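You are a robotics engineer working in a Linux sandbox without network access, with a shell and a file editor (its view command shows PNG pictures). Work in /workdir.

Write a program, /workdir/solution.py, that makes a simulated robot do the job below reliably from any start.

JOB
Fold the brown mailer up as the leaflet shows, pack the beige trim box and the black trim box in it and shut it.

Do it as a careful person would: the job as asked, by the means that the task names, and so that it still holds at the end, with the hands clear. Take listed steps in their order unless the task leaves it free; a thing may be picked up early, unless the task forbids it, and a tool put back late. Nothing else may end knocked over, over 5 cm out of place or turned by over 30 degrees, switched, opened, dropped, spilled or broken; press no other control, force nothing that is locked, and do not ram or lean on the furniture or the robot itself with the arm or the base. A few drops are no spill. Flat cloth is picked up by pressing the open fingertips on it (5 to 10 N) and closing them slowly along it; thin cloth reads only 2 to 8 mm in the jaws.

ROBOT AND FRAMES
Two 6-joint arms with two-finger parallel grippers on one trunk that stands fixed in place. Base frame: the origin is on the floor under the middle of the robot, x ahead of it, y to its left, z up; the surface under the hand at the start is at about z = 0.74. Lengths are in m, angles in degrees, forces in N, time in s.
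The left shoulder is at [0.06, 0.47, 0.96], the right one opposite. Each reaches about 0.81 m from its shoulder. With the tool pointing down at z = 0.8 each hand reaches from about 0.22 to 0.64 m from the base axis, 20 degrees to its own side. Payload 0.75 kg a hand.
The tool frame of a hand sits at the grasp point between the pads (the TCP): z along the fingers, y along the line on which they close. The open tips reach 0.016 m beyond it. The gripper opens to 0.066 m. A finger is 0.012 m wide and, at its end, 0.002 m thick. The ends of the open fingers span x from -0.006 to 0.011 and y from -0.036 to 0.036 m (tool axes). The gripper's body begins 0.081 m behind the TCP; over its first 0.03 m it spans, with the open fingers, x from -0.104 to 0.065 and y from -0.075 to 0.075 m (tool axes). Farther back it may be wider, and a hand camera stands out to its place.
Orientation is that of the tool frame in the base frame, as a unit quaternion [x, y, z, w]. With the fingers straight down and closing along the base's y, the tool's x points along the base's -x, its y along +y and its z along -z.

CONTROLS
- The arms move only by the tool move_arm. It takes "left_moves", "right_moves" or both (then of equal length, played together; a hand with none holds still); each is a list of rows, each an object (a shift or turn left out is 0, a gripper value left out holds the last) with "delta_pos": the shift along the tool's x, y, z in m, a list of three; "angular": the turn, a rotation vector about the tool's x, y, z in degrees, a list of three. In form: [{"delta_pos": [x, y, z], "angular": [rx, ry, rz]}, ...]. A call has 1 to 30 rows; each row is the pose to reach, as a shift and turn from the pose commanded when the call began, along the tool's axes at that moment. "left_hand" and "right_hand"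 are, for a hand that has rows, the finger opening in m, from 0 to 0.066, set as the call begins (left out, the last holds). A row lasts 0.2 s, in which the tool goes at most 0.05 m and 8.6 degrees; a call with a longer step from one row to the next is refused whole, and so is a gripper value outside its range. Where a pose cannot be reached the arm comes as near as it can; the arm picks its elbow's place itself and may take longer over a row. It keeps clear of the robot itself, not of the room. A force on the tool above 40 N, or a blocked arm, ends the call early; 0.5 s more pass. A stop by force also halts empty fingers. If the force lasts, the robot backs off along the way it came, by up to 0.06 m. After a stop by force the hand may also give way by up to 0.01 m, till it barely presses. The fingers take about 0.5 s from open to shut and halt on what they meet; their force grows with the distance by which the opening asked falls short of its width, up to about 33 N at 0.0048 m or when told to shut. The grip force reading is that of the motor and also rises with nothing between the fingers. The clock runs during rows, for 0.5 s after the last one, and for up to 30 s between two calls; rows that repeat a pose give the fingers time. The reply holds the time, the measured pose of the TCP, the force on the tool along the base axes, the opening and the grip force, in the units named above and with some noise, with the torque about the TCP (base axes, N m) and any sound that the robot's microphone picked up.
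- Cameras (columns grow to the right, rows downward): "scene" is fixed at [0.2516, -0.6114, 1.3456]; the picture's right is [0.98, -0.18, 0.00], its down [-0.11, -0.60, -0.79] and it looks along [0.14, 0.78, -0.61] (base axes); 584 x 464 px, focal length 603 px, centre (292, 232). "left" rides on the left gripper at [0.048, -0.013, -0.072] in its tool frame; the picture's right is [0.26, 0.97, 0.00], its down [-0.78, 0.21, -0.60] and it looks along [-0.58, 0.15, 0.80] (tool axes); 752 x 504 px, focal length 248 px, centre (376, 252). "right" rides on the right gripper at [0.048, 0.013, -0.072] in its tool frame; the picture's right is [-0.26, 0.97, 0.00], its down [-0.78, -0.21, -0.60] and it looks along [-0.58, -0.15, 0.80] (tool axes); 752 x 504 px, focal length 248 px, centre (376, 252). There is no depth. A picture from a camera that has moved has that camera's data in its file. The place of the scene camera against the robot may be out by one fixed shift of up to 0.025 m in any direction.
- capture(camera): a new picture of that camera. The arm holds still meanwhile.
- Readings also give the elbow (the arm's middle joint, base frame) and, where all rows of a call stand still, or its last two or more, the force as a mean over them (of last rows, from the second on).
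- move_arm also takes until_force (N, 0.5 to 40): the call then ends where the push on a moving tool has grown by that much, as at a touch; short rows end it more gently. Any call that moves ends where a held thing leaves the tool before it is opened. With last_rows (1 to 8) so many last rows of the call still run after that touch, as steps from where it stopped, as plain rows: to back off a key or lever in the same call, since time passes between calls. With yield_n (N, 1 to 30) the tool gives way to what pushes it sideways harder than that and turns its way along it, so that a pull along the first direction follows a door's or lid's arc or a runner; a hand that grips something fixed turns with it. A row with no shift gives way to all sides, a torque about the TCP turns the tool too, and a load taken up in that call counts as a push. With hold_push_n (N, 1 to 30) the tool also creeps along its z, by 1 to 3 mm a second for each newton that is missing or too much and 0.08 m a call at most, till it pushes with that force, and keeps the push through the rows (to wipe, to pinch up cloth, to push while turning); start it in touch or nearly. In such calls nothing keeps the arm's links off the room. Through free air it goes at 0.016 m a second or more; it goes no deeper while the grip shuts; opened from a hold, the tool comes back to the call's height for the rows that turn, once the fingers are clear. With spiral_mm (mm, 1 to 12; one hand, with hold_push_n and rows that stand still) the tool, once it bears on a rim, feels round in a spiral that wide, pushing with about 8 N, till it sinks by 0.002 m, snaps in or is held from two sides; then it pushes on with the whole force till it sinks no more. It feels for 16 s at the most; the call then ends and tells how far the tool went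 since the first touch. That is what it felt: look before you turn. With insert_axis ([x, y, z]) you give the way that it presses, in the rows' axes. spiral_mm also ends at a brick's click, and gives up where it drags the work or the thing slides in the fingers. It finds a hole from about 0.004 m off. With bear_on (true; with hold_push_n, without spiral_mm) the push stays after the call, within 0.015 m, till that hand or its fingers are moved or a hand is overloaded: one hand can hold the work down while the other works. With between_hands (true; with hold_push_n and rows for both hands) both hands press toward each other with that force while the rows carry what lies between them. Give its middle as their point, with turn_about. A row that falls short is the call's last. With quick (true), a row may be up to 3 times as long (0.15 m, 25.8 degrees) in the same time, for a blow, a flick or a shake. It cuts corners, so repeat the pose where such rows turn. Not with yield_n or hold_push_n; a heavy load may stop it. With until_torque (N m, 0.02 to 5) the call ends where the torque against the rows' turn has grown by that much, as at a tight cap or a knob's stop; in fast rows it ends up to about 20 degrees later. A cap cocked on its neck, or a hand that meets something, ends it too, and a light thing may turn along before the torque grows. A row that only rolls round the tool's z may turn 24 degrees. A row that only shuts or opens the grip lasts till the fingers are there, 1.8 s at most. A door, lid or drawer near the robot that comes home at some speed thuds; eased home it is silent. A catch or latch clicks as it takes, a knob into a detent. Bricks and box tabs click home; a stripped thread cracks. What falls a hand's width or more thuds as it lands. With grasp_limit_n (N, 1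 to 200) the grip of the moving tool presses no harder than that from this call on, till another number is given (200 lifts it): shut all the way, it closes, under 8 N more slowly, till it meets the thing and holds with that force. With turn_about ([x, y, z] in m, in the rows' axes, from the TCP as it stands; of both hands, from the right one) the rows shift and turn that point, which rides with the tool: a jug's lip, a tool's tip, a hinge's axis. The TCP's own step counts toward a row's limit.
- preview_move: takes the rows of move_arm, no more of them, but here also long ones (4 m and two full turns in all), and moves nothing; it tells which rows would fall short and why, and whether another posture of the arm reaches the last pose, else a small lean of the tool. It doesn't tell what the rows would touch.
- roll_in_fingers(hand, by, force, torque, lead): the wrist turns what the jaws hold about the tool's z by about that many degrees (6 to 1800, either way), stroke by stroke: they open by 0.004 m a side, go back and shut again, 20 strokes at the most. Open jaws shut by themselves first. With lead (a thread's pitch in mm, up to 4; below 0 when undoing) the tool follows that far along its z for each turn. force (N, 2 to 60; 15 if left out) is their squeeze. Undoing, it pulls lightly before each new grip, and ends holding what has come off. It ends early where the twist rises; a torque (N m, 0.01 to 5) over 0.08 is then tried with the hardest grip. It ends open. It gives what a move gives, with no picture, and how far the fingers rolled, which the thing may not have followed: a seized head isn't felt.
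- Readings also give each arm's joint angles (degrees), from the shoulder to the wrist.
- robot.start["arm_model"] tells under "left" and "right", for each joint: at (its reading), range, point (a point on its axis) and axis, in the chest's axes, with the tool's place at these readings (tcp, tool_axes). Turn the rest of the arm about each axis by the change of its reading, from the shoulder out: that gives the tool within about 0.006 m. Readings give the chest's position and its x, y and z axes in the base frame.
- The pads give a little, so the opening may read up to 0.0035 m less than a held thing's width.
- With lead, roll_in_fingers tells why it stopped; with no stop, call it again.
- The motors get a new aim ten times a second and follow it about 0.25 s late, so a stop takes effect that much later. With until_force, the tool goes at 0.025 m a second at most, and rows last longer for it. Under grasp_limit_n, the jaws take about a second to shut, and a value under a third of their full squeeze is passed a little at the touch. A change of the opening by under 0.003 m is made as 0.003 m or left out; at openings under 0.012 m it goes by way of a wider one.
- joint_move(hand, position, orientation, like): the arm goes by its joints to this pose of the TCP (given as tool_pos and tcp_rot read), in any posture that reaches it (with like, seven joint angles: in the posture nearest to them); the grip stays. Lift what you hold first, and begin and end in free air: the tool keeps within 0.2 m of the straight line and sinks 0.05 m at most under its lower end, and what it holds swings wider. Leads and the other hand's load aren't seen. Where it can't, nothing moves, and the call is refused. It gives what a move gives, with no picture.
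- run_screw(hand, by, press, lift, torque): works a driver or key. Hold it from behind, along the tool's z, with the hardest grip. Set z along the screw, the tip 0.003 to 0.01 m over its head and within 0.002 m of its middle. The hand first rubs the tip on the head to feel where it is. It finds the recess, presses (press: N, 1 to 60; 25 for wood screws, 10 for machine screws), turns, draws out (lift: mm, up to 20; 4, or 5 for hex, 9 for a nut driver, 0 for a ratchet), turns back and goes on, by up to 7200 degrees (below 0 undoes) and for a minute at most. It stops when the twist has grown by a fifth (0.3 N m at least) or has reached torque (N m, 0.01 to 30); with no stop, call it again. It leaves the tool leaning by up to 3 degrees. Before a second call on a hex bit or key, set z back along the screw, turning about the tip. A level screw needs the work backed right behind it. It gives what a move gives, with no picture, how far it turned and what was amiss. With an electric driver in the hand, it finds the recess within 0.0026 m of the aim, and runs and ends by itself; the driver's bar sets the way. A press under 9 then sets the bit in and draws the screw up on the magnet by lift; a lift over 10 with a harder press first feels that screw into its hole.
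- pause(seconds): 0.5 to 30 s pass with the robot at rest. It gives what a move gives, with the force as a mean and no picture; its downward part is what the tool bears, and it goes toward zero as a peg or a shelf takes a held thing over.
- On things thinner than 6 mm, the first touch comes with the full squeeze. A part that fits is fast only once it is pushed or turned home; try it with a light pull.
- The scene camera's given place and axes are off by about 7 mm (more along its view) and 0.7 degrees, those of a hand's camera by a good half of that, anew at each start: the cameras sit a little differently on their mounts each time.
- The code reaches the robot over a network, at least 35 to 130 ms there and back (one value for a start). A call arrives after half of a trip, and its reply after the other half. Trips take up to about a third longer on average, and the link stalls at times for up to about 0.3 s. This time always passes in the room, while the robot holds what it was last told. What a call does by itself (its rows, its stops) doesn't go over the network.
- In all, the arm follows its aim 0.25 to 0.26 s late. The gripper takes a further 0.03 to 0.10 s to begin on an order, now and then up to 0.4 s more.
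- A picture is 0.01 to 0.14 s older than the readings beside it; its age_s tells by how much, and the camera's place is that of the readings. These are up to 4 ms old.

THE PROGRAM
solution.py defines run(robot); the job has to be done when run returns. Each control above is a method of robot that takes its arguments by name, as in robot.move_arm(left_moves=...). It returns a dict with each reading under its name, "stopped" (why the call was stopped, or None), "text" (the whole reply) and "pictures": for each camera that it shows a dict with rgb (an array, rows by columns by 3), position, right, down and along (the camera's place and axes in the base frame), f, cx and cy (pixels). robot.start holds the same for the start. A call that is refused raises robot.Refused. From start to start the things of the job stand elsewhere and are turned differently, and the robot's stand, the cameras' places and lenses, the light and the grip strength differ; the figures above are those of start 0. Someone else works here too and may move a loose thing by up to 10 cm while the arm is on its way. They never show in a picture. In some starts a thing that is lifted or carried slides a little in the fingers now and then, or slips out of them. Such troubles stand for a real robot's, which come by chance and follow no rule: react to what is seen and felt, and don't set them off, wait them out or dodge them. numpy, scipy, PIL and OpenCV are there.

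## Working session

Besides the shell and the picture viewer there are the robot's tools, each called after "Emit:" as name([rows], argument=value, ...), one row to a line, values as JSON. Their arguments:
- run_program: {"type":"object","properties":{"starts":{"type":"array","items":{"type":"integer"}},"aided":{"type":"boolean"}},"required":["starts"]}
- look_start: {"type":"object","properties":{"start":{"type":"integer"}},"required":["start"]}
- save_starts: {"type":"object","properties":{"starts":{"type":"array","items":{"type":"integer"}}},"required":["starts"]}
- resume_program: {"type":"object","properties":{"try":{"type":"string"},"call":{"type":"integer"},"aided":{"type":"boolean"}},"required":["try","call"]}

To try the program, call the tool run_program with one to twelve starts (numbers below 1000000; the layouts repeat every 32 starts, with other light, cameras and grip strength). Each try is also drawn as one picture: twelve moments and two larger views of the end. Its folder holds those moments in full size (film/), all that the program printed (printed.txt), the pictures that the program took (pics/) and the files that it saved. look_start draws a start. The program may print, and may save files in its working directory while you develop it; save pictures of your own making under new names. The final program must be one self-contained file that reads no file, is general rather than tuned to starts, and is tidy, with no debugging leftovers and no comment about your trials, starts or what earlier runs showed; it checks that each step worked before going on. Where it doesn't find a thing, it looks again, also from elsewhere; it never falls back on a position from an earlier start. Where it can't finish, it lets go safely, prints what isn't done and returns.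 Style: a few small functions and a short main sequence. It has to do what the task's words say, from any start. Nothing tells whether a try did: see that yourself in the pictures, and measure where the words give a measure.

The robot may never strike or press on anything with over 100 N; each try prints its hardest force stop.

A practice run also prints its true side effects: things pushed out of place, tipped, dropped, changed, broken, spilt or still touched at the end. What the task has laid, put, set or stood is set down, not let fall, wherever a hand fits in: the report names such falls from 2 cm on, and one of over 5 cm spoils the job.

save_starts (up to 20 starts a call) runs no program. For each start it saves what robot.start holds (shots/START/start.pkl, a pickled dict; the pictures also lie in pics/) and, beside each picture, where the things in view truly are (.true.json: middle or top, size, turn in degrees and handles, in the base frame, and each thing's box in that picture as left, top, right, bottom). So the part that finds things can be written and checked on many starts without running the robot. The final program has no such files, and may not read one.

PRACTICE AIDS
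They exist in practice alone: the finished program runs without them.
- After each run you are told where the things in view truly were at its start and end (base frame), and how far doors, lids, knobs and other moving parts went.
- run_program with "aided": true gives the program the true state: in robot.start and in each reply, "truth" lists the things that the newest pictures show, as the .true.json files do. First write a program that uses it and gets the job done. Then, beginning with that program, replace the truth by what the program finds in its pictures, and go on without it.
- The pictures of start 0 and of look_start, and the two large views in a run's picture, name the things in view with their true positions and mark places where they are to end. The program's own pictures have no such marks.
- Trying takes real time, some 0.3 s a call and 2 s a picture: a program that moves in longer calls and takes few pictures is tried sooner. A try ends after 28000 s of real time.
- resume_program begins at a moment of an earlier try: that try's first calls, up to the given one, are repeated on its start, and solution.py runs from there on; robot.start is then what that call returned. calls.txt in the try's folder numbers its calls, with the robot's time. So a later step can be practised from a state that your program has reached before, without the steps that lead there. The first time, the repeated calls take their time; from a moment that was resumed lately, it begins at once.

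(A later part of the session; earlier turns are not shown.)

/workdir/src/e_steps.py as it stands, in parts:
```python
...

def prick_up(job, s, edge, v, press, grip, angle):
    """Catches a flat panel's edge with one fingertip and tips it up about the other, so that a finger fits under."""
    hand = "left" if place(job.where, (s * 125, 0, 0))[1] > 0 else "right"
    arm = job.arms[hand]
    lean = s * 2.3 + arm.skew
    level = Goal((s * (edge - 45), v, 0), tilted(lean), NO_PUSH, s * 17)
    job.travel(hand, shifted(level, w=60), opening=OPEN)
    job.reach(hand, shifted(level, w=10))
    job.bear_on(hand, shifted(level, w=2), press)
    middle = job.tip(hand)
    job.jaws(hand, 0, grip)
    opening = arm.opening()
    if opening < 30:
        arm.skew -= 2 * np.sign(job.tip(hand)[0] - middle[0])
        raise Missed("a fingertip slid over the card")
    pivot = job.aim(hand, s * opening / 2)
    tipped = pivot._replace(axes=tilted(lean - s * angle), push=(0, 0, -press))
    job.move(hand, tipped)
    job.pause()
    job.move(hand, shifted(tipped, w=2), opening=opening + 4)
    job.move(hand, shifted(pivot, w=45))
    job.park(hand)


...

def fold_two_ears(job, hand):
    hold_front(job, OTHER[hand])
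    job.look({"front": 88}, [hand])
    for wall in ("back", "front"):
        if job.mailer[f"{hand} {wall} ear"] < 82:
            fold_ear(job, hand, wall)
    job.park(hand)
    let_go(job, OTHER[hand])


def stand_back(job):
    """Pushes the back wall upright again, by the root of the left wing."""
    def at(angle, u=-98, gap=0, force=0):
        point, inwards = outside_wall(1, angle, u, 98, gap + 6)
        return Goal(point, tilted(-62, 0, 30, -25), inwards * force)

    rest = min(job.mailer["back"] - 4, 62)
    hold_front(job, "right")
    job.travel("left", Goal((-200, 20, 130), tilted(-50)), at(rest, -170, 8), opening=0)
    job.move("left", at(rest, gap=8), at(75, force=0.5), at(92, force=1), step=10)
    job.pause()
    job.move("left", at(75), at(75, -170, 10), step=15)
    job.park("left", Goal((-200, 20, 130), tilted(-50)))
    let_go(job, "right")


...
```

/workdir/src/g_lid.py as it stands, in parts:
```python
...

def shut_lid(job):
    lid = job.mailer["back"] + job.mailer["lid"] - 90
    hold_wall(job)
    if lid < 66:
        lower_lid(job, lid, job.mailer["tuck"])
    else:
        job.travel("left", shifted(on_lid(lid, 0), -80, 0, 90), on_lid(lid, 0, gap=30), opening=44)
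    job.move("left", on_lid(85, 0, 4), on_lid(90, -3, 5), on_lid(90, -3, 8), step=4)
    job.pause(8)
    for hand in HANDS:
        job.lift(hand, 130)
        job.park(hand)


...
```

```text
truly, parts that move: brown mailer front wall turns from 90 (shut) to 0 (open) degrees: 0 at the start, 0 to 140.5 on the way, 89.3 at the end; brown mailer back wall turns from 90 (shut) to 0 (open) degrees: -0 at the start, -0 to 146.8 on the way, 91.1 at the end; brown mailer right outer wall turns from 90 (shut) to 0 (open) degrees: -0 at the start, -0.1 to 90.8 on the way, 89.6 at the end; brown mailer left outer wall turns from 90 (shut) to 0 (open) degrees: -0 at the start, -0 to 90.7 on the way, 89.6 at the end; brown mailer right front ear turns from 90 (shut) to 0 (open) degrees: -0 at the start, -11.6 to 165.1 on the way, 89.5 at the end; brown mailer right back ear turns from 90 (shut) to 0 (open) degrees: 0 at the start, -24.5 to 156.7 on the way, 89.5 at the end; brown mailer left front ear turns from 90 (shut) to 0 (open) degrees: -0 at the start, -13.6 to 166.3 on the way, 89.5 at the end; brown mailer left back ear turns from 90 (shut) to 0 (open) degrees: 0 at the start, -25.2 to 166.1 on the way, 89.5 at the end
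done

start 215: the program ran to its end; ended at 1621 s after 762 calls; force stops 0; side effects: none; picture: runs/119_start215/film.png
truly, at the start (base frame, m): brown mailer middle [0.341, 0.137, 0.741], turned -81.0 degrees; trim box middle [0.403, -0.116, 0.75], turned -160.0 degrees; brown mailer inside top [0.345, 0.138, 0.743], turned -81.0 degrees; trim box middle [0.586, -0.19, 0.75], turned 122.0 degrees; brown mailer back wall middle [0.425, 0.151, 0.741], turned to -0.0 degrees (shut 90.0, open 0.0); brown mailer left back ear middle [0.407, 0.258, 0.741], turned to 0.0 degrees (shut 90.0, open 0.0); brown mailer left outer wall middle [0.322, 0.256, 0.741], turned to -0.0 degrees (shut 90.0, open 0.0); brown mailer lid middle [0.508, 0.164, 0.741], turned to -0.0 degrees (shut 90.0, open 0.0); brown mailer right back ear middle [0.441, 0.043, 0.741], turned to 0.0 degrees (shut 90.0, open 0.0); brown mailer front wall middle [0.256, 0.124, 0.741], turned to -0.0 degrees (shut 90.0, open 0.0); brown mailer left lid wing middle [0.493, 0.263, 0.741], turned to 0.0 degrees (shut 90.0, open 0.0); brown mailer right outer wall middle [0.359, 0.019, 0.741], turned to -0.0 degrees (shut 90.0, open 0.0); brown mailer left wall top middle [0.317, 0.29, 0.741], turned to 0.0 degrees (shut 90.0, open 0.0); brown mailer right lid wing middle [0.524, 0.065, 0.741], turned to 0.0 degrees (shut 90.0, open 0.0); brown mailer left front ear middle [0.241, 0.232, 0.741], turned to -0.0 degrees (shut 90.0, open 0.0); brown mailer right wall top middle [0.365, -0.016, 0.741], turned to 0.0 degrees (shut 90.0, open 0.0)
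truly, at the end (base frame, m): brown mailer right wall top middle [0.381, -0.051, 0.805], turned to 87.5 degrees (shut 90.0, open 0.0); brown mailer left wall top middle [0.392, 0.119, 0.805], turned to 80.7 degrees (shut 90.0, open 0.0); brown mailer right outer wall middle [0.381, -0.055, 0.773], turned to 89.6 degrees (shut 90.0, open 0.0); brown mailer right inner wall middle [0.382, -0.048, 0.774], turned to 91.8 degrees (shut 90.0, open 0.0); brown mailer left outer wall middle [0.392, 0.122, 0.773], turned to 89.6 degrees (shut 90.0, open 0.0); brown mailer right lid wing middle [0.383, -0.039, 0.779], turned to 99.7 degrees (shut 90.0, open 0.0); brown mailer left inner wall middle [0.392, 0.115, 0.775], turned to 98.6 degrees (shut 90.0, open 0.0); brown mailer left lid wing middle [0.393, 0.107, 0.779], turned to 99.6 degrees (shut 90.0, open 0.0); brown mailer lid middle [0.387, 0.034, 0.802], turned to 91.3 degrees (shut 90.0, open 0.0); brown mailer front wall middle [0.333, 0.037, 0.773], turned to 89.3 degrees (shut 90.0, open 0.0); brown mailer tuck flap middle [0.336, 0.037, 0.772], turned to 88.3 degrees (shut 90.0, open 0.0); brown mailer back wall middle [0.44, 0.03, 0.773], turned to 91.1 degrees (shut 90.0, open 0.0); leather swatch middle [0.323, 0.54, 0.758], turned -90.0 degrees; leather swatch middle [0.401, 0.54, 0.758], turned -90.0 degrees; swatch rest middle [0.44, 0.54, 0.748], turned -90.0 degrees; leather swatch middle [0.479, 0.54, 0.758], turned -90.0 degrees
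truly, parts that move: brown mailer back wall turns from 90 (shut) to 0 (open) degrees: -0 at the start, -0 to 147.6 on the way, 91.1 at the end; brown mailer left back ear turns from 90 (shut) to 0 (open) degrees: 0 at the start, -27.4 to 168.8 on the way, 89.5 at the end; brown mailer left outer wall turns from 90 (shut) to 0 (open) degrees: -0 at the start, -0.1 to 90.6 on the way, 89.6 at the end; brown mailer lid turns from 90 (shut) to 0 (open) degrees: -0 at the start, -8.7 to 91.3 on the way, 91.3 at the end; brown mailer right back ear turns from 90 (shut) to 0 (open) degrees: 0 at the start, -26.9 to 163.8 on the way, 89.5 at the end; brown mailer front wall turns from 90 (shut) to 0 (open) degrees: -0 at the start, -0 to 140.2 on the way, 89.3 at the end; brown mailer left lid wing turns from 90 (shut) to 0 (open) degrees: 0 at the start, 0 to 171.9 on the way, 99.6 at the end; brown mailer right outer wall turns from 90 (shut) to 0 (open) degrees: -0 at the start, -0.1 to 91.3 on the way, 89.6 at the end
pack_box: the box is not in the jaws
pack_box: stopped in row 4 (right hand): the held thing left the tool; the commanded pose is now the measured one
done

start 69: the program ran to its end; ended at 1562 s after 777 calls; force stops 0; side effects: none; picture: runs/119_start69/film.png
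truly, at the start (base frame, m): brown mailer middle [0.348, 0.153, 0.741], turned -80.0 degrees; trim box middle [0.457, -0.207, 0.75], turned 89.0 degrees; brown mailer inside top [0.352, 0.154, 0.743], turned -80.0 degrees; trim box middle [0.517, -0.063, 0.75], turned 147.0 degrees; brown mailer left back ear middle [0.413, 0.275, 0.741], turned to 0.0 degrees (shut 90.0, open 0.0); brown mailer left lid wing middle [0.498, 0.281, 0.741], turned to 0.0 degrees (shut 90.0, open 0.0); brown mailer back wall middle [0.433, 0.168, 0.741], turned to -0.0 degrees (shut 90.0, open 0.0); brown mailer lid middle [0.515, 0.182, 0.741], turned to -0.0 degrees (shut 90.0, open 0.0); brown mailer left outer wall middle [0.328, 0.271, 0.741], turned to -0.0 degrees (shut 90.0, open 0.0); brown mailer left wall top middle [0.322, 0.306, 0.741], turned to 0.0 degrees (shut 90.0, open 0.0); brown mailer left inner wall middle [0.316, 0.339, 0.741], turned to 0.0 degrees (shut 90.0, open 0.0); brown mailer tuck flap middle [0.594, 0.196, 0.741], turned to -0.0 degrees (shut 90.0, open 0.0); brown mailer left front ear middle [0.247, 0.246, 0.741], turned to -0.0 degrees (shut 90.0, open 0.0); brown mailer right lid wing middle [0.533, 0.083, 0.741], turned to 0.0 degrees (shut 90.0, open 0.0); brown mailer right back ear middle [0.45, 0.06, 0.741], turned to 0.0 degrees (shut 90.0, open 0.0); brown mailer front wall middle [0.264, 0.139, 0.741], turned to 0.0 degrees (shut 90.0, open 0.0)
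truly, at the end (base frame, m): brown mailer right wall top middle [0.361, 0.003, 0.805], turned to 81.5 degrees (shut 90.0, open 0.0); brown mailer left wall top middle [0.37, 0.173, 0.805], turned to 81.2 degrees (shut 90.0, open 0.0); brown mailer right outer wall middle [0.361, -0.001, 0.773], turned to 89.6 degrees (shut 90.0, open 0.0); brown mailer right inner wall middle [0.361, 0.007, 0.775], turned to 97.8 degrees (shut 90.0, open 0.0); brown mailer left outer wall middle [0.37, 0.176, 0.773], turned to 89.6 degrees (shut 90.0, open 0.0); brown mailer right lid wing middle [0.363, 0.015, 0.779], turned to 99.0 degrees (shut 90.0, open 0.0); brown mailer left inner wall middle [0.37, 0.169, 0.775], turned to 98.1 degrees (shut 90.0, open 0.0); brown mailer left lid wing middle [0.37, 0.161, 0.779], turned to 98.9 degrees (shut 90.0, open 0.0); brown mailer lid middle [0.366, 0.088, 0.802], turned to 91.5 degrees (shut 90.0, open 0.0); brown mailer front wall middle [0.311, 0.091, 0.773], turned to 89.3 degrees (shut 90.0, open 0.0); brown mailer tuck flap middle [0.314, 0.091, 0.772], turned to 88.1 degrees (shut 90.0, open 0.0); brown mailer back wall middle [0.419, 0.085, 0.773], turned to 91.0 degrees (shut 90.0, open 0.0); swatch rest middle [0.44, 0.59, 0.748], turned -90.0 degrees; leather swatch middle [0.479, 0.59, 0.758], turned -90.0 degrees; leather swatch middle [0.557, 0.59, 0.758], turned -90.0 degrees
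truly, parts that move: brown mailer left back ear turns from 90 (shut) to 0 (open) degrees: 0 at the start, -25.4 to 165.4 on the way, 89.5 at the end; brown mailer left lid wing turns from 90 (shut) to 0 (open) degrees: 0 at the start, 0 to 171.3 on the way, 98.9 at the end; brown mailer back wall turns from 90 (shut) to 0 (open) degrees: -0 at the start, -0 to 146.9 on the way, 91 at the end; brown mailer lid turns from 90 (shut) to 0 (open) degrees: -0 at the start, -10.3 to 91.5 on the way, 91.5 at the end; brown mailer left outer wall turns from 90 (shut) to 0 (open) degrees: -0 at the start, -0.1 to 90.6 on the way, 89.6 at the end; brown mailer left wall top turns from 90 (shut) to 0 (open) degrees: 0 at the start, 0 to 98.7 on the way, 81.2 at the end; brown mailer left inner wall turns from 90 (shut) to 0 (open) degrees: 0 at the start, 0 to 110.2 on the way, 98.1 at the end; brown mailer tuck flap turns from 90 (shut) to 0 (open) degrees: -0 at the start, -1.8 to 112 on the way, 88.1 at the end
done

start 70: the program ran to its end; ended at 1610 s after 815 calls; force stops 0; side effects: none; picture: runs/119_start70/film.png
truly, at the start (base frame, m): brown mailer middle [0.332, 0.098, 0.741], turned -100.0 degrees; trim box middle [0.41, -0.209, 0.75], turned 123.0 degrees; brown mailer inside top [0.336, 0.098, 0.743], turned -100.0 degrees; trim box middle [0.511, -0.203, 0.75], turned 163.0 degrees; brown mailer right inner wall middle [0.299, -0.088, 0.741], turned to 0.0 degrees (shut 90.0, open 0.0); brown mailer right wall top middle [0.305, -0.054, 0.741], turned to 0.0 degrees (shut 90.0, open 0.0); brown mailer right outer wall middle [0.311, -0.02, 0.741], turned to -0.0 degrees (shut 90.0, open 0.0); brown mailer left outer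 wall middle [0.353, 0.217, 0.741], turned to -0.0 degrees (shut 90.0, open 0.0); brown mailer front wall middle [0.248, 0.113, 0.741], turned to 0.0 degrees (shut 90.0, open 0.0); brown mailer right back ear middle [0.395, -0.023, 0.741], turned to 0.0 degrees (shut 90.0, open 0.0); brown mailer left front ear middle [0.268, 0.22, 0.741], turned to -0.0 degrees (shut 90.0, open 0.0); brown mailer left wall top middle [0.359, 0.251, 0.741], turned to 0.0 degrees (shut 90.0, open 0.0); brown mailer back wall middle [0.416, 0.083, 0.741], turned to -0.0 degrees (shut 90.0, open 0.0); brown mailer left back ear middle [0.434, 0.191, 0.741], turned to 0.0 degrees (shut 90.0, open 0.0); brown mailer right front ear middle [0.23, 0.006, 0.741], turned to -0.0 degrees (shut 90.0, open 0.0); brown mailer left inner wall middle [0.365, 0.285, 0.741], turned to 0.0 degrees (shut 90.0, open 0.0)
truly, at the end (base frame, m): brown mailer right wall top middle [0.374, -0.053, 0.805], turned to 88.6 degrees (shut 90.0, open 0.0); brown mailer left wall top middle [0.385, 0.117, 0.805], turned to 81.1 degrees (shut 90.0, open 0.0); brown mailer right outer wall middle [0.373, -0.057, 0.773], turned to 89.6 degrees (shut 90.0, open 0.0); brown mailer left outer wall middle [0.385, 0.12, 0.773], turned to 89.6 degrees (shut 90.0, open 0.0); brown mailer left inner wall middle [0.385, 0.113, 0.775], turned to 98.2 degrees (shut 90.0, open 0.0); brown mailer right inner wall middle [0.374, -0.05, 0.774], turned to 90.7 degrees (shut 90.0, open 0.0); brown mailer right lid wing middle [0.376, -0.042, 0.779], turned to 99.1 degrees (shut 90.0, open 0.0); brown mailer left lid wing middle [0.385, 0.105, 0.779], turned to 98.8 degrees (shut 90.0, open 0.0); brown mailer lid middle [0.38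, 0.032, 0.802], turned to 91.4 degrees (shut 90.0, open 0.0); brown mailer front wall middle [0.325, 0.035, 0.773], turned to 89.3 degrees (shut 90.0, open 0.0); brown mailer back wall middle [0.433, 0.028, 0.773], turned to 91.0 degrees (shut 90.0, open 0.0); leather swatch middle [0.273, 0.49, 0.758], turned -90.0 degrees; leather swatch middle [0.351, 0.49, 0.758], turned -90.0 degrees; swatch rest middle [0.39, 0.49, 0.748], turned -90.0 degrees; leather swatch middle [0.429, 0.49, 0.758], turned -90.0 degrees; leather swatch middle [0.507, 0.49, 0.758], turned -90.0 degrees
truly, parts that move: brown mailer right inner wall turns from 90 (shut) to 0 (open) degrees: 0 at the start, 0 to 110.2 on the way, 90.7 at the end; brown mailer right wall top turns from 90 (shut) to 0 (open) degrees: 0 at the start, -0.3 to 95.4 on the way, 88.6 at the end; brown mailer right outer wall turns from 90 (shut) to 0 (open) degrees: -0 at the start, -0.1 to 91 on the way, 89.6 at the end; brown mailer left outer wall turns from 90 (shut) to 0 (open) degrees: -0 at the start, -0.1 to 90.7 on the way, 89.6 at the end; brown mailer front wall turns from 90 (shut) to 0 (open) degrees: 0 at the start, 0 to 141.3 on the way, 89.3 at the end; brown mailer right back ear turns from 90 (shut) to 0 (open) degrees: 0 at the start, -24.3 to 166 on the way, 89.5 at the end; brown mailer left front ear turns from 90 (shut) to 0 (open) degrees: -0 at the start, -15.5 to 165.5 on the way, 89.5 at the end; brown mailer left wall top turns from 90 (shut) to 0 (open) degrees: 0 at the start, 0 to 98.3 on the way, 81.1 at the end
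set_aside: the box is not in the jaws
set_aside: the right hand is held up
done

start 73: the program ran to its end; ended at 1613 s after 801 calls; force stops 0; side effects: none; picture: runs/119_start73/film.png
truly, at the start (base frame, m): brown mailer middle [0.322, 0.083, 0.741], turned -81.0 degrees; trim box middle [0.277, -0.19, 0.75], turned -19.0 degrees; brown mailer inside top [0.326, 0.084, 0.743], turned -81.0 degrees; trim box middle [0.493, -0.132, 0.75], turned -99.0 degrees; brown mailer right inner wall middle [0.352, -0.104, 0.741], turned to 0.0 degrees (shut 90.0, open 0.0); brown mailer back wall middle [0.407, 0.097, 0.741], turned to -0.0 degrees (shut 90.0, open 0.0); brown mailer left outer wall middle [0.303, 0.202, 0.741], turned to -0.0 degrees (shut 90.0, open 0.0); brown mailer left back ear middle [0.388, 0.204, 0.741], turned to 0.0 degrees (shut 90.0, open 0.0); brown mailer right wall top middle [0.347, -0.07, 0.741], turned to 0.0 degrees (shut 90.0, open 0.0); brown mailer front wall middle [0.238, 0.07, 0.741], turned to 0.0 degrees (shut 90.0, open 0.0); medium strap bundle middle [0.64, -0.43, 0.978], turned 2.0 degrees; brown mailer left wall top middle [0.298, 0.236, 0.741], turned to 0.0 degrees (shut 90.0, open 0.0); brown mailer left front ear middle [0.222, 0.177, 0.741], turned to -0.0 degrees (shut 90.0, open 0.0); brown mailer lid middle [0.49, 0.11, 0.741], turned to -0.0 degrees (shut 90.0, open 0.0); brown mailer right outer wall middle [0.341, -0.035, 0.741], turned to -0.0 degrees (shut 90.0, open 0.0); brown mailer right back ear middle [0.422, -0.011, 0.741], turned to 0.0 degrees (shut 90.0, open 0.0)
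truly, at the end (base frame, m): brown mailer right wall top middle [0.368, -0.001, 0.805], turned to 85.4 degrees (shut 90.0, open 0.0); brown mailer left wall top middle [0.38, 0.169, 0.805], turned to 81.3 degrees (shut 90.0, open 0.0); brown mailer right outer wall middle [0.368, -0.005, 0.773], turned to 89.6 degrees (shut 90.0, open 0.0); brown mailer right inner wall middle [0.369, 0.003, 0.774], turned to 94.0 degrees (shut 90.0, open 0.0); brown mailer right lid wing middle [0.37, 0.01, 0.779], turned to 97.7 degrees (shut 90.0, open 0.0); brown mailer left outer wall middle [0.38, 0.172, 0.773], turned to 89.6 degrees (shut 90.0, open 0.0); brown mailer left inner wall middle [0.379, 0.165, 0.775], turned to 98.0 degrees (shut 90.0, open 0.0); brown mailer left lid wing middle [0.38, 0.157, 0.779], turned to 99.0 degrees (shut 90.0, open 0.0); brown mailer lid middle [0.374, 0.084, 0.802], turned to 91.3 degrees (shut 90.0, open 0.0); brown mailer front wall middle [0.32, 0.087, 0.773], turned to 89.3 degrees (shut 90.0, open 0.0); brown mailer tuck flap middle [0.323, 0.087, 0.772], turned to 88.3 degrees (shut 90.0, open 0.0); brown mailer back wall middle [0.427, 0.08, 0.773], turned to 91.1 degrees (shut 90.0, open 0.0); leather swatch middle [0.273, 0.59, 0.758], turned -90.0 degrees; leather swatch middle [0.351, 0.59, 0.758], turned -90.0 degrees; swatch rest middle [0.39, 0.59, 0.748], turned -90.0 degrees; leather swatch middle [0.429, 0.59, 0.758], turned -90.0 degrees
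truly, parts that move: brown mailer right inner wall turns from 90 (shut) to 0 (open) degrees: 0 at the start, 0 to 109.3 on the way, 94 at the end; brown mailer back wall turns from 90 (shut) to 0 (open) degrees: -0 at the start, -0 to 144.9 on the way, 91.1 at the end; brown mailer left outer wall turns from 90 (shut) to 0 (open) degrees: -0 at the start, -0.1 to 90.7 on the way, 89.6 at the end; brown mailer left back ear turns from 90 (shut) to 0 (open) degrees: 0 at the start, -20.5 to 168.8 on the way, 89.5 at the end; brown mailer right wall top turns from 90 (shut) to 0 (open) degrees: 0 at the start, 0 to 93 on the way, 85.4 at the end; brown mailer front wall turns from 90 (shut) to 0 (open) degrees: 0 at the start, 0 to 140.4 on the way, 89.3 at the end; brown mailer left wall top turns from 90 (shut) to 0 (open) degrees: 0 at the start, -0.1 to 99 on the way, 81.3 at the end; brown mailer left front ear turns from 90 (shut) to 0 (open) degrees: -0 at the start, -13.2 to 164.9 on the way, 89.5 at the end
set_aside: the box is not in the jaws
set_aside: the box is not in the jaws
done

start 76: the program ran to its end; ended at 1417 s after 690 calls; force stops 0; side effects: none; picture: runs/119_start76/film.png
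truly, at the start (base frame, m): brown mailer middle [0.338, 0.08, 0.741], turned -84.0 degrees; trim box middle [0.431, -0.259, 0.75], turned 145.0 degrees; brown mailer inside top [0.342, 0.081, 0.743], turned -84.0 degrees; trim box middle [0.541, -0.118, 0.75], turned 164.0 degrees; brown mailer back wall middle [0.424, 0.089, 0.741], turned to -0.0 degrees (shut 90.0, open 0.0); brown mailer front wall middle [0.254, 0.071, 0.741], turned to 0.0 degrees (shut 90.0, open 0.0); brown mailer left outer wall middle [0.326, 0.2, 0.741], turned to -0.0 degrees (shut 90.0, open 0.0); brown mailer left back ear middle [0.411, 0.197, 0.741], turned to 0.0 degrees (shut 90.0, open 0.0); brown mailer left front ear middle [0.244, 0.18, 0.741], turned to -0.0 degrees (shut 90.0, open 0.0); brown mailer left wall top middle [0.323, 0.234, 0.741], turned to 0.0 degrees (shut 90.0, open 0.0); brown mailer right outer wall middle [0.351, -0.039, 0.741], turned to -0.0 degrees (shut 90.0, open 0.0); brown mailer right back ear middle [0.433, -0.019, 0.741], turned to 0.0 degrees (shut 90.0, open 0.0); brown mailer right front ear middle [0.266, -0.037, 0.741], turned to -0.0 degrees (shut 90.0, open 0.0); brown mailer lid middle [0.507, 0.098, 0.741], turned to -0.0 degrees (shut 90.0, open 0.0); brown mailer left inner wall middle [0.319, 0.268, 0.741], turned to 0.0 degrees (shut 90.0, open 0.0); brown mailer right wall top middle [0.354, -0.074, 0.741], turned to 0.0 degrees (shut 90.0, open 0.0)
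truly, at the end (base frame, m): brown mailer right wall top middle [0.383, -0.051, 0.805], turned to 87.3 degrees (shut 90.0, open 0.0); brown mailer left wall top middle [0.385, 0.119, 0.805], turned to 81.2 degrees (shut 90.0, open 0.0); brown mailer right outer wall middle [0.383, -0.055, 0.773], turned to 89.6 degrees (shut 90.0, open 0.0); brown mailer right inner wall middle [0.383, -0.048, 0.774], turned to 92.1 degrees (shut 90.0, open 0.0); brown mailer left outer wall middle [0.385, 0.122, 0.773], turned to 89.6 degrees (shut 90.0, open 0.0); brown mailer right lid wing middle [0.384, -0.039, 0.779], turned to 100.3 degrees (shut 90.0, open 0.0); brown mailer left inner wall middle [0.385, 0.115, 0.775], turned to 98.1 degrees (shut 90.0, open 0.0); brown mailer left lid wing middle [0.386, 0.107, 0.779], turned to 99.7 degrees (shut 90.0, open 0.0); brown mailer lid middle [0.384, 0.034, 0.802], turned to 91.3 degrees (shut 90.0, open 0.0); brown mailer front wall middle [0.329, 0.034, 0.773], turned to 89.3 degrees (shut 90.0, open 0.0); brown mailer back wall middle [0.437, 0.033, 0.773], turned to 91.1 degrees (shut 90.0, open 0.0); leather swatch middle [0.273, 0.54, 0.758], turned -90.0 degrees; leather swatch middle [0.351, 0.54, 0.758], turned -90.0 degrees; swatch rest middle [0.39, 0.54, 0.748], turned -90.0 degrees; leather swatch middle [0.429, 0.54, 0.758], turned -90.0 degrees; leather swatch middle [0.507, 0.54, 0.758], turned -90.0 degrees
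truly, parts that move: brown mailer back wall turns from 90 (shut) to 0 (open) degrees: -0 at the start, -0 to 147.1 on the way, 91.1 at the end; brown mailer front wall turns from 90 (shut) to 0 (open) degrees: 0 at the start, 0 to 140.6 on the way, 89.3 at the end; brown mailer left outer wall turns from 90 (shut) to 0 (open) degrees: -0 at the start, -0.1 to 90.6 on the way, 89.6 at the end; brown mailer left back ear turns from 90 (shut) to 0 (open) degrees: 0 at the start, -26 to 166.9 on the way, 89.5 at the end; brown mailer left front ear turns from 90 (shut) to 0 (open) degrees: -0 at the start, -13.7 to 164.2 on the way, 89.5 at the end; brown mailer left wall top turns from 90 (shut) to 0 (open) degrees: 0 at the start, -0.1 to 98.7 on the way, 81.2 at the end; brown mailer right outer wall turns from 90 (shut) to 0 (open) degrees: -0 at the start, -0.1 to 90.9 on the way, 89.6 at the end; brown mailer right back ear turns from 90 (shut) to 0 (open) degrees: 0 at the start, -25.3 to 163.6 on the way, 90 at the end
done

start 78: the program ran to its end; ended at 1448 s after 707 calls; force stops 0; side effects: none; picture: runs/119_start78/film.png
truly, at the start (base frame, m): brown mailer middle [0.362, 0.132, 0.741], turned -70.0 degrees; trim box middle [0.346, -0.213, 0.75], turned 75.0 degrees; brown mailer inside top [0.366, 0.133, 0.743], turned -70.0 degrees; trim box middle [0.439, -0.205, 0.75], turned -1.0 degrees; brown mailer front wall middle [0.282, 0.103, 0.741], turned to 0.0 degrees (shut 90.0, open 0.0); brown mailer back wall middle [0.442, 0.161, 0.741], turned to -0.0 degrees (shut 90.0, open 0.0); brown mailer right front ear middle [0.32, 0.001, 0.741], turned to -0.0 degrees (shut 90.0, open 0.0); brown mailer right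 outer wall middle [0.403, 0.019, 0.741], turned to -0.0 degrees (shut 90.0, open 0.0); brown mailer left front ear middle [0.246, 0.206, 0.741], turned to -0.0 degrees (shut 90.0, open 0.0); brown mailer left outer wall middle [0.321, 0.245, 0.741], turned to -0.0 degrees (shut 90.0, open 0.0); brown mailer right inner wall middle [0.427, -0.046, 0.741], turned to 0.0 degrees (shut 90.0, open 0.0); brown mailer right back ear middle [0.478, 0.059, 0.741], turned to 0.0 degrees (shut 90.0, open 0.0); brown mailer right wall top middle [0.415, -0.013, 0.741], turned to 0.0 degrees (shut 90.0, open 0.0); brown mailer left back ear middle [0.404, 0.263, 0.741], turned to 0.0 degrees (shut 90.0, open 0.0); brown mailer left wall top middle [0.309, 0.278, 0.741], turned to 0.0 degrees (shut 90.0, open 0.0); brown mailer left inner wall middle [0.297, 0.31, 0.741], turned to 0.0 degrees (shut 90.0, open 0.0)
truly, at the end (base frame, m): brown mailer right wall top middle [0.376, -0.049, 0.805], turned to 86.7 degrees (shut 90.0, open 0.0); brown mailer left wall top middle [0.381, 0.122, 0.805], turned to 81.6 degrees (shut 90.0, open 0.0); brown mailer right outer wall middle [0.376, -0.052, 0.773], turned to 89.6 degrees (shut 90.0, open 0.0); brown mailer left outer wall middle [0.381, 0.125, 0.773], turned to 89.6 degrees (shut 90.0, open 0.0); brown mailer right inner wall middle [0.376, -0.045, 0.774], turned to 92.7 degrees (shut 90.0, open 0.0); brown mailer right lid wing middle [0.378, -0.036, 0.779], turned to 100.4 degrees (shut 90.0, open 0.0); brown mailer left inner wall middle [0.381, 0.118, 0.775], turned to 97.7 degrees (shut 90.0, open 0.0); brown mailer left lid wing middle [0.382, 0.11, 0.779], turned to 98.4 degrees (shut 90.0, open 0.0); brown mailer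 lid middle [0.379, 0.037, 0.802], turned to 91.3 degrees (shut 90.0, open 0.0); brown mailer front wall middle [0.324, 0.038, 0.773], turned to 89.3 degrees (shut 90.0, open 0.0); brown mailer tuck flap middle [0.327, 0.038, 0.772], turned to 88.3 degrees (shut 90.0, open 0.0); brown mailer back wall middle [0.432, 0.035, 0.773], turned to 91.1 degrees (shut 90.0, open 0.0); leather swatch middle [0.273, 0.54, 0.758], turned -90.0 degrees; leather swatch middle [0.351, 0.54, 0.758], turned -90.0 degrees; swatch rest middle [0.39, 0.54, 0.748], turned -90.0 degrees; leather swatch middle [0.429, 0.54, 0.758], turned -90.0 degrees
truly, parts that move: brown mailer front wall turns from 90 (shut) to 0 (open) degrees: 0 at the start, 0 to 141.1 on the way, 89.3 at the end; brown mailer back wall turns from 90 (shut) to 0 (open) degrees: -0 at the start, -0 to 146.7 on the way, 91.1 at the end; brown mailer right front ear turns from 90 (shut) to 0 (open) degrees: -0 at the start, -12.7 to 164.5 on the way, 89.5 at the end; brown mailer right outer wall turns from 90 (shut) to 0 (open) degrees: -0 at the start, -0.1 to 90.9 on the way, 89.6 at the end; brown mailer left front ear turns from 90 (shut) to 0 (open) degrees: -0 at the start, -14.7 to 164.7 on the way, 89.5 at the end; brown mailer left outer wall turns from 90 (shut) to 0 (open) degrees: -0 at the start, -0 to 90.6 on the way, 89.6 at the end; brown mailer right inner wall turns from 90 (shut) to 0 (open) degrees: 0 at the start, 0 to 110.6 on the way, 92.7 at the end; brown mailer right back ear turns from 90 (shut) to 0 (open) degrees: 0 at the start, -24.1 to 162.4 on the way, 89.5 at the end
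done

start 81: the program ran to its end; ended at 1550 s after 754 calls; force stops 0; side effects: none; picture: runs/119_start81/film.png
truly, at the start (base frame, m): brown mailer middle [0.256, 0.09, 0.741], turned -75.0 degrees; trim box middle [0.272, -0.228, 0.75], turned 147.0 degrees; brown mailer inside top [0.26, 0.091, 0.743], turned -75.0 degrees; trim box middle [0.516, -0.139, 0.75], turned -110.0 degrees; brown mailer lid middle [0.42, 0.133, 0.741], turned to -0.0 degrees (shut 90.0, open 0.0); brown mailer left lid wing middle [0.395, 0.23, 0.741], turned to 0.0 degrees (shut 90.0, open 0.0); brown mailer back wall middle [0.339, 0.111, 0.741], turned to -0.0 degrees (shut 90.0, open 0.0); brown mailer left back ear middle [0.31, 0.216, 0.741], turned to 0.0 degrees (shut 90.0, open 0.0); brown mailer tuck flap middle [0.498, 0.153, 0.741], turned to -0.0 degrees (shut 90.0, open 0.0); brown mailer right lid wing middle [0.446, 0.036, 0.741], turned to 0.0 degrees (shut 90.0, open 0.0); brown mailer left outer wall middle [0.226, 0.206, 0.741], turned to -0.0 degrees (shut 90.0, open 0.0); brown mailer right back ear middle [0.365, 0.006, 0.741], turned to 0.0 degrees (shut 90.0, open 0.0); brown mailer left wall top middle [0.217, 0.24, 0.741], turned to 0.0 degrees (shut 90.0, open 0.0); brown mailer left inner wall middle [0.209, 0.273, 0.741], turned to 0.0 degrees (shut 90.0, open 0.0); brown mailer right outer wall middle [0.286, -0.026, 0.741], turned to -0.0 degrees (shut 90.0, open 0.0); brown mailer front wall middle [0.174, 0.069, 0.741], turned to 0.0 degrees (shut 90.0, open 0.0)
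truly, at the end (base frame, m): brown mailer left wall top middle [0.386, 0.122, 0.805], turned to 81.0 degrees (shut 90.0, open 0.0); brown mailer right wall top middle [0.385, -0.048, 0.805], turned to 80.8 degrees (shut 90.0, open 0.0); brown mailer left outer wall middle [0.386, 0.125, 0.773], turned to 89.6 degrees (shut 90.0, open 0.0); brown mailer right outer wall middle [0.385, -0.052, 0.773], turned to 89.6 degrees (shut 90.0, open 0.0); brown mailer left inner wall middle [0.386, 0.118, 0.775], turned to 98.2 degrees (shut 90.0, open 0.0); brown mailer right inner wall middle [0.385, -0.044, 0.775], turned to 98.4 degrees (shut 90.0, open 0.0); brown mailer left lid wing middle [0.388, 0.111, 0.779], turned to 98.2 degrees (shut 90.0, open 0.0); brown mailer right lid wing middle [0.386, -0.036, 0.779], turned to 99.0 degrees (shut 90.0, open 0.0); brown mailer lid middle [0.386, 0.037, 0.802], turned to 91.3 degrees (shut 90.0, open 0.0); brown mailer front wall middle [0.331, 0.037, 0.773], turned to 89.3 degrees (shut 90.0, open 0.0); leather swatch middle [0.301, 0.49, 0.758], turned -90.0 degrees; brown mailer back wall middle [0.439, 0.036, 0.773], turned to 91.1 degrees (shut 90.0, open 0.0); leather swatch middle [0.223, 0.49, 0.758], turned -90.0 degrees; swatch rest middle [0.34, 0.49, 0.748], turned -90.0 degrees
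truly, parts that move: brown mailer lid turns from 90 (shut) to 0 (open) degrees: -0 at the start, -8.4 to 91.3 on the way, 91.3 at the end; brown mailer left lid wing turns from 90 (shut) to 0 (open) degrees: 0 at the start, 0 to 168.9 on the way, 98.2 at the end; brown mailer back wall turns from 90 (shut) to 0 (open) degrees: -0 at the start, -0 to 147 on the way, 91.1 at the end; brown mailer left back ear turns from 90 (shut) to 0 (open) degrees: 0 at the start, -25.7 to 165.7 on the way, 89.5 at the end; brown mailer tuck flap turns from 90 (shut) to 0 (open) degrees: -0 at the start, -1.1 to 111.9 on the way, 88.3 at the end; brown mailer right lid wing turns from 90 (shut) to 0 (open) degrees: 0 at the start, 0 to 170.9 on the way, 99 at the end; brown mailer left outer wall turns from 90 (shut) to 0 (open) degrees: -0 at the start, -0 to 90.6 on the way, 89.6 at the end; brown mailer right back ear turns from 90 (shut) to 0 (open) degrees: 0 at the start, -25 to 160.6 on the way, 89.5 at the end
done

start 83: the program ran to its end; ended at 1654 s after 785 calls; force stops 0; side effects: none; picture: runs/119_start83/film.png
truly, at the start (base frame, m): brown mailer middle [0.251, 0.096, 0.741], turned -116.0 degrees; trim box middle [0.358, -0.185, 0.75], turned -106.0 degrees; brown mailer inside top [0.254, 0.094, 0.743], turned -116.0 degrees; trim box middle [0.455, -0.153, 0.75], turned -142.0 degrees; brown mailer back wall middle [0.328, 0.058, 0.741], turned to -0.0 degrees (shut 90.0, open 0.0); brown mailer left back ear middle [0.374, 0.156, 0.741], turned to 0.0 degrees (shut 90.0, open 0.0); brown mailer right lid wing middle [0.359, -0.069, 0.741], turned to 0.0 degrees (shut 90.0, open 0.0); brown mailer left outer wall middle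 [0.304, 0.204, 0.741], turned to -0.0 degrees (shut 90.0, open 0.0); brown mailer lid middle [0.403, 0.021, 0.741], turned to -0.0 degrees (shut 90.0, open 0.0); brown mailer left lid wing middle [0.447, 0.111, 0.741], turned to 0.0 degrees (shut 90.0, open 0.0); brown mailer left wall top middle [0.319, 0.235, 0.741], turned to 0.0 degrees (shut 90.0, open 0.0); medium strap bundle middle [0.59, -0.43, 0.978], turned 2.0 degrees; brown mailer right back ear middle [0.278, -0.039, 0.741], turned to 0.0 degrees (shut 90.0, open 0.0); brown mailer left inner wall middle [0.334, 0.266, 0.741], turned to 0.0 degrees (shut 90.0, open 0.0); brown mailer front wall middle [0.174, 0.134, 0.741], turned to 0.0 degrees (shut 90.0, open 0.0); brown mailer left front ear middle [0.223, 0.231, 0.741], turned to -0.0 degrees (shut 90.0, open 0.0)
truly, at the end (base frame, m): brown mailer right wall top middle [0.368, 0.004, 0.805], turned to 84.8 degrees (shut 90.0, open 0.0); brown mailer left wall top middle [0.377, 0.174, 0.805], turned to 81.5 degrees (shut 90.0, open 0.0); brown mailer right outer wall middle [0.368, 0.001, 0.773], turned to 89.6 degrees (shut 90.0, open 0.0); brown mailer right inner wall middle [0.368, 0.008, 0.774], turned to 94.6 degrees (shut 90.0, open 0.0); brown mailer left outer wall middle [0.377, 0.178, 0.773], turned to 89.6 degrees (shut 90.0, open 0.0); brown mailer right lid wing middle [0.37, 0.016, 0.779], turned to 100.0 degrees (shut 90.0, open 0.0); brown mailer left inner wall middle [0.377, 0.17, 0.775], turned to 97.8 degrees (shut 90.0, open 0.0); brown mailer left lid wing middle [0.377, 0.162, 0.779], turned to 100.2 degrees (shut 90.0, open 0.0); brown mailer lid middle [0.373, 0.089, 0.802], turned to 91.3 degrees (shut 90.0, open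 0.0); brown mailer front wall middle [0.318, 0.092, 0.773], turned to 89.3 degrees (shut 90.0, open 0.0); brown mailer tuck flap middle [0.321, 0.092, 0.772], turned to 88.3 degrees (shut 90.0, open 0.0); brown mailer back wall middle [0.426, 0.086, 0.773], turned to 91.1 degrees (shut 90.0, open 0.0); leather swatch middle [0.301, 0.59, 0.758], turned -90.0 degrees; leather swatch middle [0.223, 0.59, 0.758], turned -90.0 degrees; swatch rest middle [0.34, 0.59, 0.748], turned -90.0 degrees; medium strap bundle middle [0.59, -0.43, 0.978], turned 2.0 degrees
truly, parts that move: brown mailer back wall turns from 90 (shut) to 0 (open) degrees: -0 at the start, -0 to 148.1 on the way, 91.1 at the end; brown mailer left back ear turns from 90 (shut) to 0 (open) degrees: 0 at the start, -27.8 to 167.1 on the way, 89.5 at the end; brown mailer right lid wing turns from 90 (shut) to 0 (open) degrees: 0 at the start, 0 to 172 on the way, 100 at the end; brown mailer left outer wall turns from 90 (shut) to 0 (open) degrees: -0 at the start, -0.1 to 90.6 on the way, 89.6 at the end; brown mailer lid turns from 90 (shut) to 0 (open) degrees: -0 at the start, -8.3 to 91.3 on the way, 91.3 at the end; brown mailer left lid wing turns from 90 (shut) to 0 (open) degrees: 0 at the start, 0 to 171.9 on the way, 100.2 at the end; brown mailer left wall top turns from 90 (shut) to 0 (open) degrees: 0 at the start, -0.3 to 99 on the way, 81.5 at the end; brown mailer right back ear turns from 90 (shut) to 0 (open) degrees: 0 at the start, -27.8 to 163.5 on the way, 90 at the end
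done

start 90: the program ran to its end; ended at 1619 s after 805 calls; force stops 0; side effects: none; picture: runs/119_start90/film.png
truly, at the start (base frame, m): brown mailer middle [0.293, 0.254, 0.741], turned -103.0 degrees; trim box middle [0.306, -0.128, 0.75], turned -74.0 degrees; brown mailer inside top [0.297, 0.253, 0.743], turned -103.0 degrees; trim box middle [0.42, -0.083, 0.75], turned -80.0 degrees; brown mailer right inner wall middle [0.25, 0.07, 0.741], turned to 0.0 degrees (shut 90.0, open 0.0); brown mailer left inner wall middle [0.337, 0.438, 0.741], turned to 0.0 degrees (shut 90.0, open 0.0); brown mailer left wall top middle [0.329, 0.405, 0.741], turned to 0.0 degrees (shut 90.0, open 0.0); brown mailer left back ear middle [0.4, 0.34, 0.741], turned to 0.0 degrees (shut 90.0, open 0.0); brown mailer left outer wall middle [0.321, 0.371, 0.741], turned to -0.0 degrees (shut 90.0, open 0.0); brown mailer right wall top middle [0.257, 0.103, 0.741], turned to 0.0 degrees (shut 90.0, open 0.0); brown mailer right back ear middle [0.35, 0.129, 0.741], turned to 0.0 degrees (shut 90.0, open 0.0); brown mailer right lid wing middle [0.435, 0.117, 0.741], turned to 0.0 degrees (shut 90.0, open 0.0); brown mailer left lid wing middle [0.481, 0.312, 0.741], turned to 0.0 degrees (shut 90.0, open 0.0); brown mailer right outer wall middle [0.265, 0.137, 0.741], turned to -0.0 degrees (shut 90.0, open 0.0); brown mailer left front ear middle [0.236, 0.379, 0.741], turned to -0.0 degrees (shut 90.0, open 0.0); brown mailer back wall middle [0.376, 0.234, 0.741], turned to -0.0 degrees (shut 90.0, open 0.0)
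truly, at the end (base frame, m): brown mailer right wall top middle [0.358, 0.054, 0.805], turned to 80.5 degrees (shut 90.0, open 0.0); brown mailer left wall top middle [0.371, 0.224, 0.805], turned to 81.0 degrees (shut 90.0, open 0.0); brown mailer right outer wall middle [0.358, 0.051, 0.773], turned to 89.6 degrees (shut 90.0, open 0.0); brown mailer left outer wall middle [0.371, 0.227, 0.773], turned to 89.6 degrees (shut 90.0, open 0.0); brown mailer right inner wall middle [0.358, 0.058, 0.775], turned to 98.7 degrees (shut 90.0, open 0.0); brown mailer left inner wall middle [0.37, 0.22, 0.775], turned to 98.3 degrees (shut 90.0, open 0.0); brown mailer right lid wing middle [0.36, 0.065, 0.779], turned to 97.6 degrees (shut 90.0, open 0.0); brown mailer left lid wing middle [0.371, 0.213, 0.779], turned to 97.2 degrees (shut 90.0, open 0.0); brown mailer lid middle [0.365, 0.139, 0.802], turned to 91.3 degrees (shut 90.0, open 0.0); brown mailer front wall middle [0.31, 0.143, 0.773], turned to 89.3 degrees (shut 90.0, open 0.0); brown mailer tuck flap middle [0.313, 0.143, 0.772], turned to 88.2 degrees (shut 90.0, open 0.0); leather swatch middle [0.301, 0.64, 0.758], turned -90.0 degrees; leather swatch middle [0.223, 0.64, 0.758], turned -90.0 degrees; leather swatch middle [0.379, 0.64, 0.758], turned -90.0 degrees; swatch rest middle [0.34, 0.64, 0.748], turned -90.0 degrees; leather swatch middle [0.457, 0.64, 0.758], turned -90.0 degrees
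truly, parts that move: brown mailer right inner wall turns from 90 (shut) to 0 (open) degrees: 0 at the start, 0 to 110.1 on the way, 98.7 at the end; brown mailer left inner wall turns from 90 (shut) to 0 (open) degrees: 0 at the start, 0 to 105.6 on the way, 98.3 at the end; brown mailer left wall top turns from 90 (shut) to 0 (open) degrees: 0 at the start, -0.1 to 98 on the way, 81 at the end; brown mailer left back ear turns from 90 (shut) to 0 (open) degrees: 0 at the start, -27 to 167.8 on the way, 89.5 at the end; brown mailer left outer wall turns from 90 (shut) to 0 (open) degrees: -0 at the start, -0.1 to 90.6 on the way, 89.6 at the end; brown mailer right wall top turns from 90 (shut) to 0 (open) degrees: 0 at the start, -0.2 to 96.5 on the way, 80.5 at the end; brown mailer right back ear turns from 90 (shut) to 0 (open) degrees: 0 at the start, -26.4 to 156.8 on the way, 89.5 at the end; brown mailer right lid wing turns from 90 (shut) to 0 (open) degrees: 0 at the start, 0 to 171.3 on the way, 97.6 at the end
done
```

```bash
cd /workdir; for d in runs/119_*; do echo "--- $d: $(grep -c '^== .*>> [a-z]' $d/out.txt) steps; $(grep -E '^== .*>> [a-z]' $d/out.txt | sed 's/.*>> //' | awk '{printf "%s ",$1}' | sed 's/prick_up/P/g;s/fold_//g;s/lift_/L/g;s/two_ears/E/g;s/set_aside/A/g;s/pack_box/B/g;s/stand_back/SB/g;s/slide/s/g;s/shut_lid/lid/g')"; grep -E "boxes inside" $d/out.txt | tail -1; grep " boxes edge" $d/out.txt | tail -1 | cut -c1-140; done
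```

```text
--- runs/119_start210: 29 steps; drag P P Lback P Lfront P front s back s E s E E s E SB side s side s B B wing wing tuck lid end 
#658 boxes inside 2.08 ()
#665 boxes edge -440.0 true (381 73 753 1 0) (382 19 753 -179 0)
--- runs/119_start215: 30 steps; A A drag P P Lback P Lfront P Lfront drag front back s E E SB side s side s B B B B wing wing tuck lid end 
#667 boxes inside 2.03 ()
#674 boxes edge -327.0 true (380 67 753 1 0) (382 14 753 179 0)
--- runs/119_start217: 33 steps; A A A drag P P drag P Lback P Lfront P Lfront front s back s E s E SB side s side s B B s wing wing tuck lid end 
#696 boxes inside 2.07 ()
#703 boxes edge -283.0 true (376 71 753 0 0) (380 19 753 -179 0)
--- runs/119_start42: 32 steps; A drag drag P P Lback P Lfront P drag Lfront front s back s E s E SB side s side s B B B B wing wing tuck lid end 
#712 boxes inside 2.10 ()
#719 boxes edge -339.0 true (375 18 753 180 0) (375 71 753 -178 0)
--- runs/119_start69: 30 steps; A A drag P P Lback P Lfront P Lfront front s back s E s E SB side s side s B B s wing wing tuck lid end 
#656 boxes inside 2.15 ()
#663 boxes edge -284.0 true (376 72 753 180 0) (376 19 753 180 0)
--- runs/119_start70: 31 steps; A A A A drag P P Lback P Lfront P drag Lfront front s back s E E SB side s side s B B wing wing tuck lid end 
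#712 boxes inside 2.10 ()
#719 boxes edge -373.0 true (377 64 753 -1 0) (377 12 753 0 0)
--- runs/119_start73: 30 steps; A A A A drag P P Lback P Lfront P drag front back s E E SB side s side s B B s wing wing tuck lid end 
#680 boxes inside 2.05 ()
#687 boxes edge -275.0 true (382 61 753 179 0) (380 9 753 0 0)
--- runs/119_start76: 27 steps; A drag P P Lback P Lfront P Lfront front s back s E E SB side s side s B B wing wing tuck lid end 
#593 boxes inside 2.06 ()
#600 boxes edge -324.0 true (387 12 753 179 0) (392 65 753 178 0)
--- runs/119_start78: 26 steps; A A drag P P Lback P Lfront P front back E E SB side s side s B B wing wing wing tuck lid end 
#588 boxes inside 2.04 ()
#595 boxes edge -328.0 true (384 68 753 178 0) (381 14 753 -179 0)
--- runs/119_start81: 29 steps; A A drag P P Lback P Lfront P front s back s s E s E SB side s side s B B wing wing tuck lid end 
#655 boxes inside 2.03 ()
#662 boxes edge -381.0 true (381 64 753 -1 0) (379 13 753 1 0)
--- runs/119_start83: 32 steps; A A drag drag P P Lback P Lfront P Lfront drag front s back s E s E SB side s side s B B s wing wing tuck lid end 
#672 boxes inside 2.05 ()
#679 boxes edge -280.0 true (376 64 753 -1 0) (379 12 753 2 0)
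--- runs/119_start90: 31 steps; A A drag drag drag P P drag Lback P Lfront P drag front back s E E SB side s side s B B s wing wing tuck lid end 
#681 boxes inside 2.10 ()
#688 boxes edge -234.0 true (371 67 753 -1 0) (371 15 753 -1 0)
```

```bash
cd /workdir; for d in runs/119_start217 runs/119_start70 runs/119_start81; do echo "--- $d"; grep -E "topR|topL|wing[LR]=" $d/out.txt | grep -v "^==" | awk '{o=$1" "$2; for(i=3;i<=NF;i++) if($i ~ /^(top|inner|wing)[LR]=/ || $i ~ /click/) o=o" "$i; print o}' | grep -vE "raise_side|roll_side|prick" | sed 's/<[a-z_]*//' | tr '\n' ';' | cut -c1-2200; echo; done
```

```text
--- runs/119_start217
#497 stand_back wingL=2;#534 lock_side innerR=68 topR=94;#539 lock_side innerR=110 topR=70;#543 lock_side click, click innerR=100 topR=80;#600 lock_side topL=70 innerL=110;#604 lock_side click, click topL=81 innerL=100;#732 fold_wing wingR=142;#733 fold_wing wingR=172;#735 fold_wing wingR=106;#736 fold_wing wingR=100;#753 fold_wing wingL=138;#754 fold_wing wingL=171;#756 fold_wing wingL=102;#757 fold_wing wingL=99;#771 travel innerR=94 topR=86;#775 fold_tuck innerR=90 topR=89;#777 fold_tuck topR=91;#787 look;#797 lower_lid wingR=106 innerR=87 topR=93;#798 shut_lid wingR=100 innerR=85 topR=95;#807 look;

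--- runs/119_start70
#393 fold_back topR=2;#549 lock_side innerR=66 topR=95;#550 lock_side innerR=110 topR=70;#554 lock_side click, click innerR=100 topR=81;#610 lock_side topL=89 innerL=72;#615 lock_side topL=73 innerL=107;#619 lock_side click, click topL=81 innerL=99;#731 reach wingR=2;#733 fold_wing wingR=139;#734 fold_wing wingR=171;#736 fold_wing wingR=99;#758 fold_wing wingL=139;#759 fold_wing wingL=170;#761 fold_wing wingL=103;#762 fold_wing wingL=99;#777 travel innerR=96 topR=84;#783 fold_tuck innerR=92 topR=88;#794 look;#815 look;

--- runs/119_start81
#487 lock_side innerR=110 topR=70;#491 lock_side click, click innerR=100 topR=81;#556 lock_side topL=75 innerL=105;#560 lock_side click, click topL=81 innerL=100;#675 fold_wing wingR=141;#676 fold_wing wingR=171;#678 fold_wing wingR=99;#695 reach wingL=2;#696 fold_wing wingL=133;#697 fold_wing wingL=169;#699 fold_wing wingL=98;#730 look;#754 look;
```

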